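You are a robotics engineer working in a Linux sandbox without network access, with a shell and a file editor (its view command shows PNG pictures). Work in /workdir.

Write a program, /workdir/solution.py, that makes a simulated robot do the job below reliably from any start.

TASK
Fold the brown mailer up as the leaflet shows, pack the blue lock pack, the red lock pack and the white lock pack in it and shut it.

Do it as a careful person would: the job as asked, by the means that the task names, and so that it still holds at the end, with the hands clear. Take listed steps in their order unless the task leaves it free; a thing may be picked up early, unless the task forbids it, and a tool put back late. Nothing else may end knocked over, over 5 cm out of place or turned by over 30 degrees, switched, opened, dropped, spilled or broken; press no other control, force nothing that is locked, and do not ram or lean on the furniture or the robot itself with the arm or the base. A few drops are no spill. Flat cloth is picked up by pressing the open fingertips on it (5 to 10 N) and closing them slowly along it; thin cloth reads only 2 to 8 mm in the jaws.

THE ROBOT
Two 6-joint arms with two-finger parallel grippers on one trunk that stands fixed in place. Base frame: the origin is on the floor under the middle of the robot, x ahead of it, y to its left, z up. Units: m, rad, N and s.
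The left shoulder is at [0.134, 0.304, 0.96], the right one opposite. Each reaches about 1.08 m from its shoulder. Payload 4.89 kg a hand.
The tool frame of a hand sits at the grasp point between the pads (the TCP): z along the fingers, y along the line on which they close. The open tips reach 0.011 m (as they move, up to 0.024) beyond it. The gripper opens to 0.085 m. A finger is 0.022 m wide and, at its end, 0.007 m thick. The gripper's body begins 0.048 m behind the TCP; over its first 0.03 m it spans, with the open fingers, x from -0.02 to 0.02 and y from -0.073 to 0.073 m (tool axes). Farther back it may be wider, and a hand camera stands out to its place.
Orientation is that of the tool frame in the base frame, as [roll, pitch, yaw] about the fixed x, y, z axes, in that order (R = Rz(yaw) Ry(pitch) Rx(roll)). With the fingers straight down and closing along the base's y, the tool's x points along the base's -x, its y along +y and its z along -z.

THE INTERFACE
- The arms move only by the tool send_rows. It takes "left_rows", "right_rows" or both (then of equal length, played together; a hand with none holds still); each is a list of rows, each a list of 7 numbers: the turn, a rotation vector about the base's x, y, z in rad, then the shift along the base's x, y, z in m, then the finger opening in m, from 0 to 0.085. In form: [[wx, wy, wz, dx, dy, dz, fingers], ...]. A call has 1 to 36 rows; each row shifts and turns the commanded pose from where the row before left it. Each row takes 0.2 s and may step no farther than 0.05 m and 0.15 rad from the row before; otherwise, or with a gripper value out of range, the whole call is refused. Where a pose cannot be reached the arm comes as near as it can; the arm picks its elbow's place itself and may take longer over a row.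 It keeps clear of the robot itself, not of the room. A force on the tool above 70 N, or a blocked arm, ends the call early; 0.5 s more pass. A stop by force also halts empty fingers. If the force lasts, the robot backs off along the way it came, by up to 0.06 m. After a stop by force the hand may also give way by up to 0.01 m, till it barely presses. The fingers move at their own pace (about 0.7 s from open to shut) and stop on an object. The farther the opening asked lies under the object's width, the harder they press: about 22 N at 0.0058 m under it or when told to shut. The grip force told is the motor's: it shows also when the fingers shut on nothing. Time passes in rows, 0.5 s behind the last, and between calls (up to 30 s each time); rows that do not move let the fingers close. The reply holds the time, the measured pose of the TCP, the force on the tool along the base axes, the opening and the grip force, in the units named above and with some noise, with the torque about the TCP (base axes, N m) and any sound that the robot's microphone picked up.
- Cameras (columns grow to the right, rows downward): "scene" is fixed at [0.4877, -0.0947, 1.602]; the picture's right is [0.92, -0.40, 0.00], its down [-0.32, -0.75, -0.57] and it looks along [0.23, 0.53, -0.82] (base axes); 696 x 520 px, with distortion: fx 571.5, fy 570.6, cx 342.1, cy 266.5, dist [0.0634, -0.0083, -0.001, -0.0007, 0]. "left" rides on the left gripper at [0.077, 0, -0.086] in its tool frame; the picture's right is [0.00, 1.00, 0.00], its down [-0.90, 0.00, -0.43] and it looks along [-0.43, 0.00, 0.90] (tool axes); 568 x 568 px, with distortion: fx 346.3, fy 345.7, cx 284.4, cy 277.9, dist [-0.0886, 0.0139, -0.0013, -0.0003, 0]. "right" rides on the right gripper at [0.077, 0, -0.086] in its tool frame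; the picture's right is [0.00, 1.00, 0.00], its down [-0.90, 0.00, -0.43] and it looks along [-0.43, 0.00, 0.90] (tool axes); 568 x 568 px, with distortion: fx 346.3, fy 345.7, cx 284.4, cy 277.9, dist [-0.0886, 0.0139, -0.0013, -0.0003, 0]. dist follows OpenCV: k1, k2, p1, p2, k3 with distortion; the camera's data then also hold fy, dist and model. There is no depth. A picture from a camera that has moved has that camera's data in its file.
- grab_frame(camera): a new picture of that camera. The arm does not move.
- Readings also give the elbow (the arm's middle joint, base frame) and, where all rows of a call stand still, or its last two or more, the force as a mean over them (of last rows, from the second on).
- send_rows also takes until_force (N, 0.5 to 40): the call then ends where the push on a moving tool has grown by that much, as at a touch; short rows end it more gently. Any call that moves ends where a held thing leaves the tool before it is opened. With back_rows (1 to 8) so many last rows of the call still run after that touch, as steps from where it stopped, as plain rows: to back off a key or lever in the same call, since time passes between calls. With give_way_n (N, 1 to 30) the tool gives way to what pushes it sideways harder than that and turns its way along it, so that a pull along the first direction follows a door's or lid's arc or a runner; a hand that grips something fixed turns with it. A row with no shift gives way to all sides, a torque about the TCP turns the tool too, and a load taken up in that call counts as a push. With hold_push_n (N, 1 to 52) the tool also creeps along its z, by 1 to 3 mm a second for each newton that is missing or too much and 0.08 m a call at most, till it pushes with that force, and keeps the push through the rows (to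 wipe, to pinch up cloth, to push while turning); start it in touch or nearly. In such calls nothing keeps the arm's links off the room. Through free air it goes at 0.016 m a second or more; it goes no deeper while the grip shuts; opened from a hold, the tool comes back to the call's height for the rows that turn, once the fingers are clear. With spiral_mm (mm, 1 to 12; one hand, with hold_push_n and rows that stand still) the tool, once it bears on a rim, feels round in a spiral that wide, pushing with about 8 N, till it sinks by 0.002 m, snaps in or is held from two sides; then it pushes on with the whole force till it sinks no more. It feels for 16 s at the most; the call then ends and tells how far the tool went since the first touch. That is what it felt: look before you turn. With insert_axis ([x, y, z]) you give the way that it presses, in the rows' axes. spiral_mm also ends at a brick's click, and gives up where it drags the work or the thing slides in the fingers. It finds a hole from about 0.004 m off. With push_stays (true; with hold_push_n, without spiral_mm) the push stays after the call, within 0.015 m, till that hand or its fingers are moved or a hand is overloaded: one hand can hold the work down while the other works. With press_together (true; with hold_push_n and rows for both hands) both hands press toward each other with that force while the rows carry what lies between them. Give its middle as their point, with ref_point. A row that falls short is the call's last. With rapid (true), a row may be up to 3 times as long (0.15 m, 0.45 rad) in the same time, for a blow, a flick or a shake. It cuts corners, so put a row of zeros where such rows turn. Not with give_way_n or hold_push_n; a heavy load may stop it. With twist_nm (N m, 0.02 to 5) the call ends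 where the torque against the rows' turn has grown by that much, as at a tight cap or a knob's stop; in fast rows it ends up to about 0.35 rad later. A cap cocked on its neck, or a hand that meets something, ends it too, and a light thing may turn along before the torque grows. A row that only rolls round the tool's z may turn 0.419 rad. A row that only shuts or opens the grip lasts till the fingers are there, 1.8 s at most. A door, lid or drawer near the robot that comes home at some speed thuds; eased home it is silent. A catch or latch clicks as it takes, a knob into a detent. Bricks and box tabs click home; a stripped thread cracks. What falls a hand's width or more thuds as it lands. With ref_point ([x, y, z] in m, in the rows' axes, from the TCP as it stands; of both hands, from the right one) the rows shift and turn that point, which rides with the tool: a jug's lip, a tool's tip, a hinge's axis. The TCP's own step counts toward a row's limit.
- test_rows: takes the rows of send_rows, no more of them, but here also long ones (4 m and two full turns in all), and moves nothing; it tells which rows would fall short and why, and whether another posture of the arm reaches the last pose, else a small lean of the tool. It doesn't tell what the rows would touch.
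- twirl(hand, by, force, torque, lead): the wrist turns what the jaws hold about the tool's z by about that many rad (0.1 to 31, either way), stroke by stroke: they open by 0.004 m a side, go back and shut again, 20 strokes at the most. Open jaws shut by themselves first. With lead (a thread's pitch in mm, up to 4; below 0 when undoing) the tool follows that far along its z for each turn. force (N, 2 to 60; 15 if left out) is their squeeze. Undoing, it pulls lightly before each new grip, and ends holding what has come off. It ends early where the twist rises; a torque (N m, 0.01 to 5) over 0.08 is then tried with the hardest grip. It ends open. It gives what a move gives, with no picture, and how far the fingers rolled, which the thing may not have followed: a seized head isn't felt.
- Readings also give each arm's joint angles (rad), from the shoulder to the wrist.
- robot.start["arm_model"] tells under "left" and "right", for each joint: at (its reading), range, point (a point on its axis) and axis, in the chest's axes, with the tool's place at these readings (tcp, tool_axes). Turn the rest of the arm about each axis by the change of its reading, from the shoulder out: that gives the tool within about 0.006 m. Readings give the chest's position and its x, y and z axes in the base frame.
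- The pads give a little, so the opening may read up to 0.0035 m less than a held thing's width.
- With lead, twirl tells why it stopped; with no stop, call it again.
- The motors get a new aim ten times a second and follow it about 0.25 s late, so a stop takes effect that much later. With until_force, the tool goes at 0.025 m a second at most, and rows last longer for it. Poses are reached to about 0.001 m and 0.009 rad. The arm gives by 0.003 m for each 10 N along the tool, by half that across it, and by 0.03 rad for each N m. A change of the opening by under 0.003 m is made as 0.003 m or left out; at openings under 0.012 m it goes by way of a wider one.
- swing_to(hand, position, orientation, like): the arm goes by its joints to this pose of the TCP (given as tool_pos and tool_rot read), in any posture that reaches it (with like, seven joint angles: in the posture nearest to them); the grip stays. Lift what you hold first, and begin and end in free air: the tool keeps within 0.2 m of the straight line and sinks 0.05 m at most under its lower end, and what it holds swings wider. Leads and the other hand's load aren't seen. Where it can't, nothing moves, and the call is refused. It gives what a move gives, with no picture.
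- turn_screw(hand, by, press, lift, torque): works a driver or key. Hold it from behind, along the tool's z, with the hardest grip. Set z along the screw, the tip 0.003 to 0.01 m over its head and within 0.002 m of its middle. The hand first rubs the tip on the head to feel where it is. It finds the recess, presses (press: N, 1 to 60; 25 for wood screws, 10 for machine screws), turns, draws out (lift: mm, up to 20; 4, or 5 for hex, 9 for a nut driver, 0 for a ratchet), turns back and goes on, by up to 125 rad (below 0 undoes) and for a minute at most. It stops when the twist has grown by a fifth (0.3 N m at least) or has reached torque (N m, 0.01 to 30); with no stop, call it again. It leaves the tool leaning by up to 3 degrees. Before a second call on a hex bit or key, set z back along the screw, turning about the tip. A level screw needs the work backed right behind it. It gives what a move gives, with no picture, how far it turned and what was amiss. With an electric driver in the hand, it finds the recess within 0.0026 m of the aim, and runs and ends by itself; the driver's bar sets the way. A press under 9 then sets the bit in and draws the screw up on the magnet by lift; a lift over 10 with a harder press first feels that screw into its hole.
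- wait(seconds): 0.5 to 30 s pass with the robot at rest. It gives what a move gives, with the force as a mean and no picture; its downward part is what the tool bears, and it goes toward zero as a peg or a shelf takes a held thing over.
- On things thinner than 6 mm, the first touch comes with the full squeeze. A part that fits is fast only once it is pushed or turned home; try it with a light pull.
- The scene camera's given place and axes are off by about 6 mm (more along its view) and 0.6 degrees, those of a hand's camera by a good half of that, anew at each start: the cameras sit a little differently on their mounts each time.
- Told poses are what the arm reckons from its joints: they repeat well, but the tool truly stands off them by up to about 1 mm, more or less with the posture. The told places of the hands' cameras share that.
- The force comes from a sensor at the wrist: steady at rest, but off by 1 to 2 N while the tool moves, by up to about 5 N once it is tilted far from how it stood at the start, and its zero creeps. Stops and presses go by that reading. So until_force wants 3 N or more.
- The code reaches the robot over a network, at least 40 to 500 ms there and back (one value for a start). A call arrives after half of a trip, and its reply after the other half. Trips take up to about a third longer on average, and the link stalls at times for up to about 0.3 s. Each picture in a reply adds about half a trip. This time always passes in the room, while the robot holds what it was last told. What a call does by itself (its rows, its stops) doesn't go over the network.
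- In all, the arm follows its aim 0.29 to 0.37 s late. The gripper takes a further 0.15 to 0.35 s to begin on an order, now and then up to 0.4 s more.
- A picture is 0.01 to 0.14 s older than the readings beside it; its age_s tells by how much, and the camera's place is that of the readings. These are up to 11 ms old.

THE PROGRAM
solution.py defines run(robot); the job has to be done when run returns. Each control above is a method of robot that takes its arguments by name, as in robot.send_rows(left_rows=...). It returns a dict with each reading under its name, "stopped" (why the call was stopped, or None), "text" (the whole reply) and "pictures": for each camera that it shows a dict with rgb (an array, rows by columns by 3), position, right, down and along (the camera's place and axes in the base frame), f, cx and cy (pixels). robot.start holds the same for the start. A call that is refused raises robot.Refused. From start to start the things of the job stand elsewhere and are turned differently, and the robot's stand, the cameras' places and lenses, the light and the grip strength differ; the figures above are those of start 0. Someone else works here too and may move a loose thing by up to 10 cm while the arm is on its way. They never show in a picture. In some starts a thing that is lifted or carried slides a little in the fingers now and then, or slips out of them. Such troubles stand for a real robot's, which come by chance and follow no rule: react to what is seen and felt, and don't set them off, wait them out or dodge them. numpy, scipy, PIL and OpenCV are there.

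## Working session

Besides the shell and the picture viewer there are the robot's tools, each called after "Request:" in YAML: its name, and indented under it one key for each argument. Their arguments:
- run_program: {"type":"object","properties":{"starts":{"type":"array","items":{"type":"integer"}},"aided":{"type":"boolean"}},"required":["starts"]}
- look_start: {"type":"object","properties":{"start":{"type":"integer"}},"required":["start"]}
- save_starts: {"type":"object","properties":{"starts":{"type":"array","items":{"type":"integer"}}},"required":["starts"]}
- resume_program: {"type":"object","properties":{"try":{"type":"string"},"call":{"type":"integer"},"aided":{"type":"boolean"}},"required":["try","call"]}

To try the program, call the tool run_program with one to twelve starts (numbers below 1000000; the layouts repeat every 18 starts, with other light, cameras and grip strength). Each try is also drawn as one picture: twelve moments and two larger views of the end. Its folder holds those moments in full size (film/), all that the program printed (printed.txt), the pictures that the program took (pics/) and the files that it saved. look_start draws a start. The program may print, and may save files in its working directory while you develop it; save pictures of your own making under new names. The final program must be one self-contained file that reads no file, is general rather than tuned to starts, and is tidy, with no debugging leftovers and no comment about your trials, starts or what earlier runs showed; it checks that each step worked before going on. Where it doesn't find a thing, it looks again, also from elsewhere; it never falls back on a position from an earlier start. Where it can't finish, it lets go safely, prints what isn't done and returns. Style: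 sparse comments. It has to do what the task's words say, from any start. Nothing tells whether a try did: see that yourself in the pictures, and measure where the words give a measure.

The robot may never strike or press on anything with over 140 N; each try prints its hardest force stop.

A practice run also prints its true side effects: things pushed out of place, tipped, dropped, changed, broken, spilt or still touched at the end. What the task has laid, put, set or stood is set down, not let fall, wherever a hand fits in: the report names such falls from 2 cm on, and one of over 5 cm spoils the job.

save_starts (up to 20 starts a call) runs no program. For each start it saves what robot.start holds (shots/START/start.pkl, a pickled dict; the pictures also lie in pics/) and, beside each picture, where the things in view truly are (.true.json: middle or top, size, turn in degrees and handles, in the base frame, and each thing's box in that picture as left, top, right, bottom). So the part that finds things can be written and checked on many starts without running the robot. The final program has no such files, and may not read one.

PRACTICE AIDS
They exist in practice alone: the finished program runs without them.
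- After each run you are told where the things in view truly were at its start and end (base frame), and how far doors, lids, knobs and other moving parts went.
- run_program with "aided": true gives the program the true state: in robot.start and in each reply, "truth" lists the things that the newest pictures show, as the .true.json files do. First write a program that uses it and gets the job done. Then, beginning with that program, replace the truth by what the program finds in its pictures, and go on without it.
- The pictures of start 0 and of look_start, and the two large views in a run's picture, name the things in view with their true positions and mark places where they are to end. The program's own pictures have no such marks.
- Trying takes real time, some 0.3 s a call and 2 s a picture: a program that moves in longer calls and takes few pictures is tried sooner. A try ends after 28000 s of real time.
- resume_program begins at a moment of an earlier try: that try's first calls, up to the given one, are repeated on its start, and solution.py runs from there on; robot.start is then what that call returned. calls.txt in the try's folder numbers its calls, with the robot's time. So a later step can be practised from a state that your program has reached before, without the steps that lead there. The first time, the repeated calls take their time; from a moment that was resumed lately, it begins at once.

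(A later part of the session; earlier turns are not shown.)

```bash
cd /workdir; wc -l dev/*.py; ls runs
```

```text
   124 dev/aid.py
    98 dev/base.py
    46 dev/chk.py
   294 dev/core.py
   246 dev/core_old.py
    28 dev/dbg.py
    59 dev/dry.py
    17 dev/e1.py
    21 dev/e2.py
    23 dev/e3.py
    20 dev/e4.py
    27 dev/e5.py
    24 dev/e6.py
    24 dev/e7.py
   523 dev/job.py
    21 dev/kin.py
    71 dev/model.py
     9 dev/mont.py
    18 dev/off.py
   151 dev/ops.py
    84 dev/ops2.py
   125 dev/poses.py
     4 dev/r_aided.py
     4 dev/s1.py
   119 dev/see.py
    29 dev/t1.py
    30 dev/t2.py
    21 dev/t3.py
    17 dev/t4.py
    15 dev/t5.py
    15 dev/t6.py
     8 dev/t7.py
    18 dev/vis0.py
  2333 total
002_start0
003_start0
004_start0
005_start0
006_start0
007_start0
008_start0
009_start0
010_start0
011_start0
012_start0
013_start0
014_start0
015_start0
016_start0
017_start0
018_start0
019_start0
020_start0
021_start0
022_start0
023_start0
024_start0
025_start0
026_start0
027_start0
028_start0
029_start0
030_start0
031_start0
```

```bash
cd /workdir/dev; cat core.py model.py
```

```text
import itertools
import math
import re

import cv2
import numpy as np
from scipy.spatial.distance import cdist
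from scipy.spatial.transform import Rotation

# Lengths are in mm and angles in degrees, except where the robot is spoken to.
HANDS = ('left', 'right')
HAND = {-1: 'left', 1: 'right'}
SIDE = {'left': -1, 'right': 1}
OTHER = {'left': 'right', 'right': 'left'}
ALONG_X, UP = np.array([1.0, 0.0, 0.0]), np.array([0.0, 0.0, 1.0])
OPEN = 85.0


class Trouble(Exception):
    pass


def vec(*a):
    return np.array(a, float)


def norm(v):
    return float(np.linalg.norm(v))


def sin(a):
    return math.sin(math.radians(a))


def cos(a):
    return math.cos(math.radians(a))


def heading(a):
    return vec(cos(a), sin(a), 0)


def bearing(v):
    return math.degrees(math.atan2(v[1], v[0]))


def wrap(a):
    return (a + 180) % 360 - 180


def arc(a, b, step=8):
    return np.linspace(a, b, max(1, math.ceil(abs(b - a) / step)) + 1)[1:]


def turn(axis, a):
    """The rotation about a unit axis."""
    x, y, z = axis
    K = np.array([[0, -z, y], [z, 0, -x], [-y, x, 0]], float)
    return np.eye(3) + sin(a) * K + (1 - cos(a)) * K @ K


def tool(camera, lean_to=0.0, lean=0.0):
    """Fingers down with the camera towards one bearing, then leant so that the wrist goes towards another."""
    return turn(heading(lean_to + 90), lean) @ np.column_stack([heading(camera), heading(camera - 90), -UP])


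def tool_angles(R):
    lean, lean_to = math.degrees(math.acos(np.clip(-R[2, 2], -1, 1))), bearing(-R[:, 2])
    return bearing(turn(heading(lean_to + 90), -lean) @ R[:, 0]), lean_to, lean


def tip_length(gap):
    return float(np.interp(gap, [0, 20, 40, 60, 75, 85], [24, 24.3, 22.6, 19, 14.8, 11]))


class Pose:
    """A hand's pose, given by the point midway between its fingertips."""

    def __init__(self, tip, R, gap):
        self.tip, self.R, self.gap = np.asarray(tip, float), R, float(gap)

    @property
    def tcp(self):
        return self.tip - self.R[:, 2] * tip_length(self.gap)

    def moved(self, d):
        return Pose(self.tip + d, self.R, self.gap)

    def back(self, d):
        return self.moved(-d * self.R[:, 2])

    def opened(self, gap):
        return Pose(self.tip, self.R, gap)

    def spheres(self):
        """Centres and radii of balls that stand for the hand; the last is its camera."""
        g = self.gap / 2
        finger = ((g + 4, -9, 12), (g + 5, -28, 13), (g + 16, -50, 19), (50, -80, 22))
        s = np.array([(0, k * y, z, r) for k in (-1, 1) for y, z, r in finger]
                     + [(0, 0, -90, 28), (0, 0, -145, 42), (0, 0, -195, 42), (0, 0, -255, 55), (-44, 0, -122, 25), (82, 0, -120, 27)])
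        return self.tip + s[:, :3] @ self.R.T, s[:, 3]


class Frame:
    """A frame that lies on the bench top."""

    def __init__(self, origin, yaw):
        self.o, self.yaw, self.R = np.asarray(origin, float), wrap(yaw), turn(UP, yaw)

    def at(self, *p):
        return self.o + np.asarray(p[0] if len(p) == 1 else (p + (0,))[:3], float) @ self.R.T

    def local(self, p):
        return (np.asarray(p, float) - self.o) @ self.R

    def pose(self, tip, R, gap):
        return Pose(self.at(tip), self.R @ R, gap)

    def sub(self, x, y, yaw=0.0):
        return Frame(self.at(x, y), self.yaw + yaw)

    def towards(self, goal, step=12.0, pivot=0.0):
        """Frames from this one to the goal, with the point at y = pivot going straight."""
        a, b, change = self.at(0, pivot), goal.at(0, pivot), wrap(goal.yaw - self.yaw)
        n = max(2, math.ceil(abs(change) / 4), math.ceil(norm(b - a) / step))
        return [Frame(a + (b - a) * t, self.yaw + change * t).sub(0, -pivot) for t in np.linspace(0, 1, n + 1)]


class Rig:
    """The two arms."""

    def __init__(self, robot):
        self.robot, self.last = robot, robot.start
        chest, axes = np.array(self.last['chest position']), np.array(self.last['chest axes'])
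        self.base = {h: 1000 * (chest + np.array(self.last['arm_model'][h]['point'][0]) @ axes) for h in HANDS}
        self.aim = {h: self.measured(h) for h in HANDS}
        self.bench, self.keep_off, self.carrying, self.clicks = 0.0, np.zeros((0, 3)), None, 0

    def gap(self, h):
        return 1000 * self.last[h + '_finger_gap']

    def force(self, h):
        return np.array(self.last.get(h + '_mean force', self.last[h + '_ft_force']))

    def measured(self, h, gap=None):
        R = Rotation.from_euler('xyz', self.last[h + '_tool_rot']).as_matrix()
        gap = min(OPEN, max(0.0, self.gap(h))) if gap is None else gap
        return Pose(1000 * np.array(self.last[h + '_tool_pos']) + R[:, 2] * tip_length(gap), R, gap)

    def home(self, h, point):
        return bearing(self.base[h] - point)

    def note(self, reply):
        self.last = reply
        self.clicks += len(re.findall(r'heard:[^\n]*click', reply['text']))

    def wait(self, seconds):
        self.note(self.robot.wait(seconds=seconds))

    def joints(self, h, pose):
        """Joint angles (rad) with the elbow up and the arm's corner points, or None out of reach."""
        s, z = SIDE[h], pose.R[:, 2]
        wrist = pose.tcp - 242 * z - self.base[h]
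        far = math.hypot(wrist[0], wrist[1])
        if far < 170:
            return None
        swing = math.atan2(wrist[1], wrist[0]) - s * math.asin(134 / far)
        out, across = vec(math.cos(swing), math.sin(swing), 0), s * vec(-math.sin(swing), math.cos(swing), 0)
        pitch = math.atan2(z @ out, -z[2])
        link = out * math.cos(pitch) + UP * math.sin(pitch)
        knee = wrist - 100 * link
        c = ((knee @ out) ** 2 + knee[2] ** 2 - 425 ** 2 - 392 ** 2) / (2 * 425 * 392)
        if abs(c) > 0.995:
            return None
        q3 = math.acos(c)
        q2 = math.atan2(knee @ out, knee[2]) - math.atan2(392 * math.sin(q3), 425 + 392 * c)
        q6 = s * math.atan2(link @ pose.R[:, 1], -link @ pose.R[:, 0])
        q = vec(s * swing, q2, q3, q2 + q3 + pitch, math.acos(np.clip(z @ across, -1, 1)), q6)
        elbow = 425 * (out * math.sin(q2) + UP * math.cos(q2))
        return q, self.base[h] + np.array([elbow, knee - 134 * across, knee, wrist])

    def ease(self, h, *poses):
        """How far (rad) the joints keep from their limits and from a stretched arm or wrist; negative out of reach."""
        worst, before = 1.0, None
        for pose in poses:
            found = self.joints(h, pose)
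            if found is None:
                return -1.0
            q = found[0]
            jump = before is not None and abs(q[5] - before) > math.pi
            worst, before = min(worst, q[2] - 0.2, 2.8 - q[2], q[3] + 1.05, 4.65 - q[3], q[4] - 0.1, 2.9 - q[4], 2.98 - abs(q[5]), 1 - 2 * jump), q[5]
        return worst

    def move(self, h, *poses, step=45.0, swing=8.0, rest=0, **options):
        """Goes through the poses in straight lines and tells why it was stopped, if it was."""
        rows, reached, a = [], [], self.aim[h]
        for b in poses:
            w = Rotation.from_matrix(b.R @ a.R.T).as_rotvec()
            n = max(1, math.ceil(max(norm(b.tip - a.tip), norm(b.tcp - a.tcp)) / step - 1e-6), math.ceil(math.degrees(norm(w)) / swing - 1e-6))
            before = a
            for i in range(1, n + 1):
                now = Pose(a.tip + (b.tip - a.tip) * i / n, Rotation.from_rotvec(w * i / n).as_matrix() @ a.R, b.gap)
                shift = (b.tcp - a.tcp) / n if a.gap != b.gap else now.tcp - before.tcp
                rows.append([float(x) for x in (*(w / n), *(shift / 1000), b.gap / 1000)])
                reached.append(now)
                before = now
            a = b
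        moving = len(rows)
        rows += [[0.0] * 6 + [a.gap / 1000]] * rest
        reached += [a] * rest
        for i in range(0, len(rows), 36):
            self.note(self.robot.send_rows(**{h + '_rows': rows[i:i + 36]}, **options))
            aim = self.aim[h] = reached[min(i + 36, len(rows)) - 1]
            stopped = self.last['stopped']
            if stopped:
                other = self.aim[OTHER[h]]
                self.aim = {k: self.measured(k, self.aim[k].gap) for k in HANDS}
                if 'left the tool' not in stopped or self.carrying:
                    return stopped
                # Fingers that only press on the card are sometimes taken for a grip.
                if norm(other.tip - self.aim[OTHER[h]].tip) > 2:
                    self.move(OTHER[h], other, step=5)
                row = re.search(r'row (\d+)', stopped)
                todo = reached[min(i + (int(row[1]) if row else 1), moving - 1):moving]
                return self.move(h, *todo, step=step, swing=swing, rest=rest, **options)
            there = self.measured(h, aim.gap)
            if norm(there.tcp - aim.tcp) > 5 + norm(self.force(h)):
                self.aim[h] = there
                return 'out of reach'
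        return None

    def go(self, h, *poses, **options):
        stopped = self.move(h, *poses, **options)
        if stopped:
            raise Trouble(f'the {h} hand was stopped: {stopped}')

    def route(self, h, a, b):
        """Poses from a to b that turn the camera the way round that the wrist allows."""
        ends = []
        for p in (a, b):
            camera, lean_to, lean = tool_angles(p.R)
            found, home = self.joints(h, p), self.home(h, p.tcp - 242 * p.R[:, 2])
            ends.append((camera, -SIDE[h] * math.degrees(found[0][5]) if found else wrap(camera - home), heading(lean_to) * lean, home))
        (c0, n0, l0, h0), (c1, n1, l1, h1) = ends
        change = n1 - n0 + wrap(h1 - h0)
        change += wrap(c1 - c0 - change)
        n = max(1, math.ceil((abs(change) + norm(l1 - l0)) / 10), math.ceil(max(abs(change), norm(l1 - l0)) / 8), math.ceil(norm(b.tip - a.tip) / 40))
        way = []
        for t in np.arange(1, n + 1) / n:
            lean = l0 + (l1 - l0) * t
            way.append(Pose(a.tip + (b.tip - a.tip) * t, tool(c0 + change * t, bearing(lean), norm(lean)), b.gap))
        return way

    def body(self, h, pose):
        """Balls for the hand, its wrist and its forearm."""
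        centres, radii = pose.spheres()
        found = self.joints(h, pose)
        if found is None:
            return centres, radii
        elbow, bend, knee, _ = found[1]
        arm = np.vstack([knee, np.linspace(bend, elbow, 6)])
        return np.vstack([centres, arm]), np.concatenate([radii, [58] * len(arm)])

    def clearance(self, h, pose):
        centres, radii = self.body(h, pose)
        if self.carrying == h:
            centres, radii = np.vstack([centres, pose.tip + np.outer([-22, 22], pose.R[:, 0])]), np.append(radii, [18, 18])
        others, sizes = self.body(OTHER[h], self.aim[OTHER[h]])
        points, sizes = np.vstack([others, self.keep_off]), np.concatenate([sizes, np.zeros(len(self.keep_off))])
        return (cdist(centres, points) - radii[:, None] - sizes).min()

    def room(self, pose, above):
        """How far the hand keeps from the parts of the work that stand more than this high."""
        centres, radii = pose.spheres()
        return (cdist(centres, self.keep_off[self.keep_off[:, 2] > self.bench + above]) - radii[:, None]).min(initial=100)

    def travel(self, h, goal):
        """Goes through free air: straight if that is clear of the work and the other hand, else over or round."""
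        a = self.aim[h]
        if norm(goal.tip - a.tip) < 0.1 and np.allclose(goal.R, a.R, atol=1e-3) and goal.gap == a.gap:
            return
        need = min(18, self.clearance(h, a) - 2, self.clearance(h, goal) - 2)
        ways = []
        for height, back in ((0, 0), (120, 0), (170, 0), (0, 120), (225, 0), (170, 120), (225, 120), (280, 60), (225, 220)):
            via = [p.moved(UP * max(0, self.bench + height - p.tip[2]) + heading(self.home(h, goal.tip)) * back) for p in (a, goal)]
            stops = [a] + (via if height or back else []) + [goal]
            way = [p for u, v in zip(stops, stops[1:]) for p in self.route(h, u, v)]
            room = min(self.clearance(h, p) for p in way) - need
            ways.append((min(0, room) + 300 * min(0, self.ease(h, *way) - min(0, self.ease(h, a), self.ease(h, goal))), way))
            if ways[-1][0] == 0:
                break
        stopped = self.move(h, *max(ways, key=lambda w: w[0])[1], swing=8.5)
        if stopped and (stopped != 'out of reach' or norm(self.aim[h].tip - goal.tip) > 30):
            raise Trouble(f'the {h} hand was stopped on its way: {stopped}')


BOARD = 3.0
WALL_Y, SIDE_X, EAR_X, WING_X, LID_Y, TUCK_Y = 46.4, 88.3, 85.0, 77.0, 93.4, 182.9


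def blank_panels():
    """The flat blank: for each panel its parent, a point of its crease, the way it leaves the crease, its outline."""
    def both_halves(half):
        return half + [(-x, y) for x, y in half[::-1]]

    corner = [(52.5 + 20 * cos(a), 203 + 20 * sin(a)) for a in (0, 30, 60, 90)]
    panels = {
        'base': (None, (0, 0), (0, 0), both_halves([(SIDE_X, -WALL_Y), (SIDE_X, WALL_Y)])),
        'front': ('base', (0, -WALL_Y), (0, -1), both_halves([(EAR_X, -WALL_Y), (EAR_X, -92.5), (10, -92.5), (7, -85.4), (1, -82.5)])),
        'back': ('base', (0, WALL_Y), (0, 1), both_halves([(EAR_X, WALL_Y), (EAR_X, LID_Y)])),
        'lid': ('back', (0, LID_Y), (0, 1), both_halves([(WING_X, LID_Y), (WING_X, TUCK_Y)])),
        'tuck': ('lid', (0, TUCK_Y), (0, 1), both_halves([(72.5, TUCK_Y)] + corner)),
    }
    ear = [(EAR_X, 48.5), (123.5, 48.5), (126.5, 51.5), (126.5, 76), (103, 91), (EAR_X, 91)]
    for s in (-1, 1):
        for name, parent, x, outline in (
                ('front ear', 'front', EAR_X, [(a, -b) for a, b in ear]),
                ('back ear', 'back', EAR_X, ear),
                ('wing', 'lid', WING_X, [(WING_X, 96), (94, 110), (109, 123), (114.5, 135), (114.5, 163), (WING_X, 176)]),
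                ('outer', 'base', SIDE_X, [(SIDE_X, -48), (135.4, -48), (135.4, 48), (SIDE_X, 48)]),
                ('top', ('outer', s), 135.4, [(135.4, -44), (142, -44), (142, 44), (135.4, 44)]),
                ('inner', ('top', s), 142, [(142, -44), (186, -41), (186, 41), (142, 44)])):
            panels[name, s] = (parent, (s * x, 0), (s, 0), [(s * a, b) for a, b in outline])
    return panels


PANELS = blank_panels()


def folded(angles):
    """For each panel the turn and shift that take it from the flat blank to where these crease angles put it."""
    placed = {}
    for name, (parent, crease, out, _) in PANELS.items():
        if parent is None:
            placed[name] = np.eye(3), np.zeros(3)
            continue
        R, t = placed[parent]
        S, c = turn((out[1], -out[0], 0), angles.get(name, 0.0)), vec(*crease, BOARD / 2)
        placed[name] = R @ S, t + R @ (c - S @ c)
    return placed


def panel_points(outline, spacing=12):
    poly = np.array(outline, np.float32)
    xs, ys = (np.linspace(a, b, 2 + int((b - a) / spacing)) for a, b in zip(poly.min(0), poly.max(0)))
    inside = [(x, y) for x in xs for y in ys if cv2.pointPolygonTest(poly, (float(x), float(y)), True) > -0.5]
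    return np.array([(x, y, BOARD / 2) for x, y in inside + outline])


SURFACE = {name: panel_points(panel[3]) for name, panel in PANELS.items()}


def surface(M, angles):
    return M.at(np.vstack([SURFACE[name] @ R.T + t for name, (R, t) in folded(angles).items()]))


PACK_LENGTH, PACK_WIDTH, PACK_HEIGHT = 66.0, 34.0, 22.0


class Pack(Frame):
    """A pack that lies along y, flat or on its side."""

    def __init__(self, origin, yaw, width=PACK_WIDTH):
        super().__init__(origin, yaw)
        self.width, self.height = width, PACK_WIDTH + PACK_HEIGHT - width
```

```bash
cd /workdir/dev; cat see.py poses.py
```

```text
class View:
    """One picture with its camera."""

    def __init__(self, picture, camera, mount, screens):
        self.picture, self.camera, self.mount = picture, camera, mount
        self.told = np.array([picture[k] for k in ('right', 'down', 'along')], float)
        self.eye = 1000 * np.array(picture['position'])
        centres, radii = screens
        apart = np.linalg.norm(centres - self.eye, axis=1) > radii + 5
        self.screens = centres[apart] - self.eye, radii[apart]
        self.rgb = np.asarray(picture['rgb'], np.float32)
        self.logs = np.log(cv2.GaussianBlur(self.rgb, (0, 0), 0.8) + 8)
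        self.yellow = self.logs[..., 1] - self.logs[..., 2]

    def project(self, points, mount=None):
        mount = self.mount if mount is None else mount
        p = (points - self.eye) @ self.told.T
        p = p + np.cross(np.radians(mount[3:]), p) + mount[:3]
        z = np.maximum(p[..., 2], 1.0)
        x, y = np.clip(p[..., 0] / z, -1.3, 1.3), np.clip(p[..., 1] / z, -1.3, 1.3)
        k1, k2, p1, p2, k3 = self.picture['dist']
        r2 = x * x + y * y
        k = 1 + r2 * (k1 + r2 * (k2 + r2 * k3))
        return np.stack([self.picture['f'] * (x * k + 2 * p1 * x * y + p2 * (r2 + 2 * x * x)) + self.picture['cx'],
                         self.picture['fy'] * (y * k + p1 * (r2 + 2 * y * y) + 2 * p2 * x * y) + self.picture['cy']], -1)

    def sees(self, points, margin=4):
        """Which points lie in the picture with no part of the robot before them."""
        flat = points.reshape(-1, 3)
        uv, rays = self.project(flat), flat - self.eye
        far = np.linalg.norm(rays, axis=1)
        seen = (uv > margin).all(1) & (uv < np.array(self.rgb.shape[1::-1]) - margin).all(1) & (rays @ self.told[2] > 20)
        for centre, radius in zip(*self.screens):
            along = rays @ centre / far
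            seen &= (centre @ centre - along ** 2 > radius ** 2) | (along < 0) | (along > far)
        return seen.reshape(points.shape[:-1])

    def sample(self, image, uv):
        uv = uv.astype(np.float32)
        return cv2.remap(image, uv[..., 0], uv[..., 1], cv2.INTER_LINEAR, borderMode=cv2.BORDER_REPLICATE)


class Chart:
    """A square of the bench plane seen from above: where it is bare bench and where card."""

    def __init__(self, views, frame, half, cell):
        self.frame, self.cell = frame, cell
        self.n = int(half / cell)
        x, y = np.meshgrid(*[cell * np.arange(-self.n, self.n + 1.0)] * 2)
        self.points = frame.at(np.stack([x, y, 0 * x], -1))
        self.layers = []
        for view in views:
            uv, seen = view.project(self.points), view.sees(self.points)
            yellow, logs = view.sample(view.yellow, uv), view.sample(view.logs, uv)
            bare = (yellow > 0.52) & (logs[..., 1] > 3.8)
            card = (yellow > 0.12) & ~bare & (np.abs(logs[..., 0] - logs[..., 1] - 0.15) < 0.2) & (logs[..., 1] > 3.6)
            self.layers.append((view, seen, seen & bare, seen & card))

    def cells(self, points):
        return self.frame.local(points)[..., :2] / self.cell + self.n

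    def bare(self):
        """Cells that most of the views over them show as bare bench."""
        return 2 * sum(layer[2].astype(int) for layer in self.layers) > sum(layer[1].astype(int) for layer in self.layers)

    def seen(self):
        return np.any([layer[1] for layer in self.layers], 0)


def spot_mailer(views, middle, half, angles, yaws):
    """The pose near the middle at which the mailer's outline best parts card from bare bench, and how well."""
    cell, n = 4.0, 75
    chart, best = Chart(views, Frame(middle, 0), half + n * cell, cell), (-1.0, None)
    shapes = [np.array([(x, y, BOARD) for x, y in PANELS[name][3]]) @ R.T + t for name, (R, t) in folded(angles).items()]
    for yaw in yaws:
        total = 0
        for view, _, bare, card in chart.layers:
            shadow = np.zeros((2 * n + 1, 2 * n + 1), np.uint8)
            for shape in shapes:
                p = Frame(middle, yaw).at(shape)
                p = view.eye + (p - view.eye) * ((view.eye[2] - middle[2]) / np.maximum(view.eye[2] - p[:, 2:], 50))
                cv2.fillPoly(shadow, [np.round((p - middle)[:, :2] / cell + n).astype(np.int32)], 1)
            ring = cv2.dilate(shadow, np.ones((9, 9))) - shadow
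            rim = shadow - cv2.erode(shadow, np.ones((9, 9)))
            inside = (shadow / shadow.sum() + rim / rim.sum()).astype(np.float32) / 2
            total = total + cv2.matchTemplate(bare.astype(np.float32), (ring / ring.sum() - 1.5 * inside).astype(np.float32), cv2.TM_CCORR) \
                + cv2.matchTemplate(card.astype(np.float32), inside, cv2.TM_CCORR) * 0.6
        _, score, _, at = cv2.minMaxLoc(total / (1.6 * len(views)))
        if score > best[0]:
            best = score, Frame(middle + cell * vec(at[0] + n - chart.n, at[1] + n - chart.n, 0), yaw)
    return best


def bench_edge(views, near, robot):
    """The frame on the bench's front edge, abreast of a point, with y into the bench."""
    chart = Chart(views, Frame(near, 0), 480, 2.0)
    bare = cv2.morphologyEx(chart.bare().astype(np.uint8), cv2.MORPH_OPEN, np.ones((3, 3)))
    inner = cv2.erode(chart.seen().astype(np.uint8), np.ones((7, 7))) > 0
    border = chart.points[(bare > cv2.erode(bare, np.ones((3, 3)))) & inner] - near
    solid = chart.points[cv2.erode(bare, np.ones((5, 5))) > 0][::20] - near
    if len(border) < 100 or len(solid) < 50:
        return None
    best = 0, 0.0, 0.0
    for a in bearing(near - robot) + np.arange(-88, 88, 0.5):
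        depth, front = border @ heading(a), np.percentile(solid @ heading(a), 0.5)
        for offset in front - np.arange(0, 16, 2):
            best = max(best, (np.count_nonzero(np.abs(depth - offset) < 2.5), a, offset))
    count, a, offset = best
    if count < 70:
        return None
    edge = Frame(near + offset * heading(a), a - 90)
    for width in (4, 2.5, 2.5):
        p = edge.local(border + near)
        p = p[np.abs(p[:, 1]) < width]
        slope, shift = np.polyfit(p[:, 0], p[:, 1], 1)
        edge = edge.sub(0, shift, math.degrees(slope))
    return edge.sub(0, -1)


def outward(s):
    return 90 - 90 * s


def behind(M, R, crease, out, angle, radius, clear=0.0, up=UP):
    """The shut fingertips against the outer face of a flap that stands at this angle."""
    along, normal = out * cos(angle) + up * sin(angle), out * sin(angle) - up * cos(angle)
    stand = BOARD / 2 + clear + 7 * abs(normal @ R[:, 1]) + 11 * abs(normal @ R[:, 0])
    return M.pose(crease + radius * along + stand * normal, R, 0)


def wall_pose(M, s, w, angle, radius, x):
    """Behind the back (w = 1) or front (w = -1) wall of a blank whose side s overhangs the bench."""
    R = turn(UP, -s * 20 * (w > 0)) @ tool(outward(s), 90 * w, 45)
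    return behind(M, R, vec(s * x, w * WALL_Y, 1.5), vec(0, w, 0), angle, radius)


def ear_pose(M, s, w, wall, angle, clear=0.0, radius=32):
    z = np.interp(angle, [0, 70], [11, 16])
    crease = vec(s * EAR_X, w * (WALL_Y + (z + 4) * cos(wall) / sin(wall)), z)
    R = turn(UP, -s * 22 * (w > 0)) @ tool(-90, outward(s), 48)
    return behind(M, R, crease, s * ALONG_X, angle, radius, clear, vec(0, -w, 0))


def side_pose(M, s, angle, y):
    crease = vec(s * SIDE_X, np.interp(angle, [45, 80], [y, 0]), 1.5)
    return behind(M, tool(-90, outward(s), 45), crease, s * ALONG_X, angle, np.interp(angle, [20, 60], [82, 76]))


def side_fork(M, s, lean, gap, x, z):
    """The open hand astride a side wall, given by the inner edge of its outer fingertip."""
    return M.pose(vec(s * (x - gap / 2 * cos(lean)), 0, z + gap / 2 * sin(lean)), tool(-90, outward(s), lean), gap)


def lid_axes(wall, lid):
    """The lid's crease, the way the lid leaves it, and the way its inner face looks."""
    a = wall + lid
    return vec(0, WALL_Y + 47 * cos(wall), 1.5 + 47 * sin(wall)), vec(0, cos(a), sin(a)), vec(0, -sin(a), cos(a))


def wing_fork(M, s, wall, lid, angle, yaw, gap, radius=29, clear=0.0):
    """The hand from the side, turned by yaw to the front, with its rear fingertip on a wing's outer face."""
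    crease, along, inner = lid_axes(wall, lid)

    def way(a):
        return s * ALONG_X * cos(a) + inner * sin(a)

    x, z = way(yaw) * sin(18) - along * cos(18), -way(yaw) * cos(18) - along * sin(18)
    stand = BOARD / 2 + clear + 3.5 * abs(cos(angle - yaw)) + 3.4 * abs(sin(angle - yaw))
    rear = crease + s * WING_X * ALONG_X + 45 * along + radius * way(angle) + stand * way(angle - 90)
    return M.pose(rear + (gap / 2 + 3.5) * way(yaw + 90), np.column_stack([x, np.cross(z, x), z]), gap)


def tuck_grip(M, s, wall, lid, angle, gap):
    """Holding the tuck flap over its corner."""
    crease, along, inner = lid_axes(wall, lid)
    flap = along * cos(angle) + inner * sin(angle)
    x, z = flap * cos(50) - s * ALONG_X * sin(50), -flap * sin(50) - s * ALONG_X * cos(50)
    return M.pose(crease + (TUCK_Y - LID_Y) * along + 21 * flap + s * 42 * ALONG_X, np.column_stack([x, np.cross(z, x), z]), gap)


def lid_fork(M, s, lid, tuck, gap=None, slant=None):
    """The open hand astride the tuck flap's crease: the rear fingertip on the lid, the front one on the flap."""
    crease, along, inner = lid_axes(90, lid)
    rear = vec(-27.5, -1.5)
    span = 21 * vec(cos(tuck), sin(tuck)) + 1.5 * vec(sin(tuck), -cos(tuck)) - rear
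    gap, slant = gap or norm(span), bearing(span) if slant is None else slant
    u, n = rear + gap / 2 * vec(cos(slant), sin(slant))
    tip = crease + s * 25 * ALONG_X + (TUCK_Y - LID_Y + u) * along + n * inner
    return M.pose(tip, turn(ALONG_X, lid + slant - 90) @ tool(outward(s)), gap)


def wall_hold(M, s, w):
    if w > 0:
        return M.pose(vec(-s * 22, -24, BOARD), tool(-90, -90, 35), 70)
    return M.pose(vec(-s * 18, 11, BOARD), tool(-90, 90, 9), 60)


def wall_top(M, s):
    return M.pose(vec(s * 84, 3, 49), tool(-90), 0)


def rim_hold(M, s):
    return M.pose(vec(s * 93, 0, 47), tool(outward(s), outward(s), 12), 50)


def base_hold(M, s, lean):
    return M.pose(vec(s * 22, 12, BOARD), tool(-90, -90, lean), 36)


def pack_grip(P, lean, gap, crosswise=False, height=10):
    """Astride a pack that lies along y, with the camera and the lean towards -y or, crosswise, towards -x."""
    P = P.sub(0, 0, -90 * crosswise)
    return P.pose(vec(0, 6 * sin(lean), height), tool(-90, -90, lean), gap)


def wall_reach(S, s):
    """The farthest poses of a stage, with the side of the hand that takes them."""
    yield s, (wall_pose(S, s, 1, -10, 160, 59).back(70), *(wall_pose(S, s, 1, *key) for key in ((-10, 160, 59), (98, 135, 10), (101, 35, -10))))
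    yield -s, (wall_pose(S, s, -1, -30, 42, 59).back(70), wall_pose(S, s, -1, 158, 35, 59))
    for w in (-1, 1):
        yield -s * w, (wall_hold(S, s, w), wall_hold(S, s, w).moved(90 * UP))


def side_reach(F, side):
    for s in (side,) if side else (-1, 1):
        for pose in (side_pose(F, s, -20, -36), side_fork(F, s, 45, 40, 126, 44), ear_pose(F, s, 1, 90, -20), ear_pose(F, s, -1, 90, -20)):
            yield s, (pose, pose.back(60))
        yield -s, (base_hold(F, -s, 12), base_hold(F, -s, 12).moved(90 * UP))
        yield s, (wall_top(F, s), wall_top(F, s).moved(50 * UP))


def shut_reach(G, s):
    yield s, (lid_fork(G, s, -38, 0, 72, 100).back(55), lid_fork(G, s, 72, 108))
    yield -s, (rim_hold(G, -s), rim_hold(G, -s).moved(50 * UP))


def lid_reach(G, near):
    for s in (-1, 1):
        yield s, (wing_fork(G, s, 88, -30, 32, 32, 52, 14, 31), wing_fork(G, s, 88, -30, 160, 32, 30), wing_fork(G, s, 88, -30, 80, 32, 30).back(70))
        yield s, (base_hold(G, s, 27), base_hold(G, s, 27).moved(90 * UP))
    yield near, (tuck_grip(G, near, 88, -24, 0, 7).back(60), tuck_grip(G, near, 88, -38, 55, 7), tuck_grip(G, near, 88, -52, 112, 7))
    yield from shut_reach(G, near)
```

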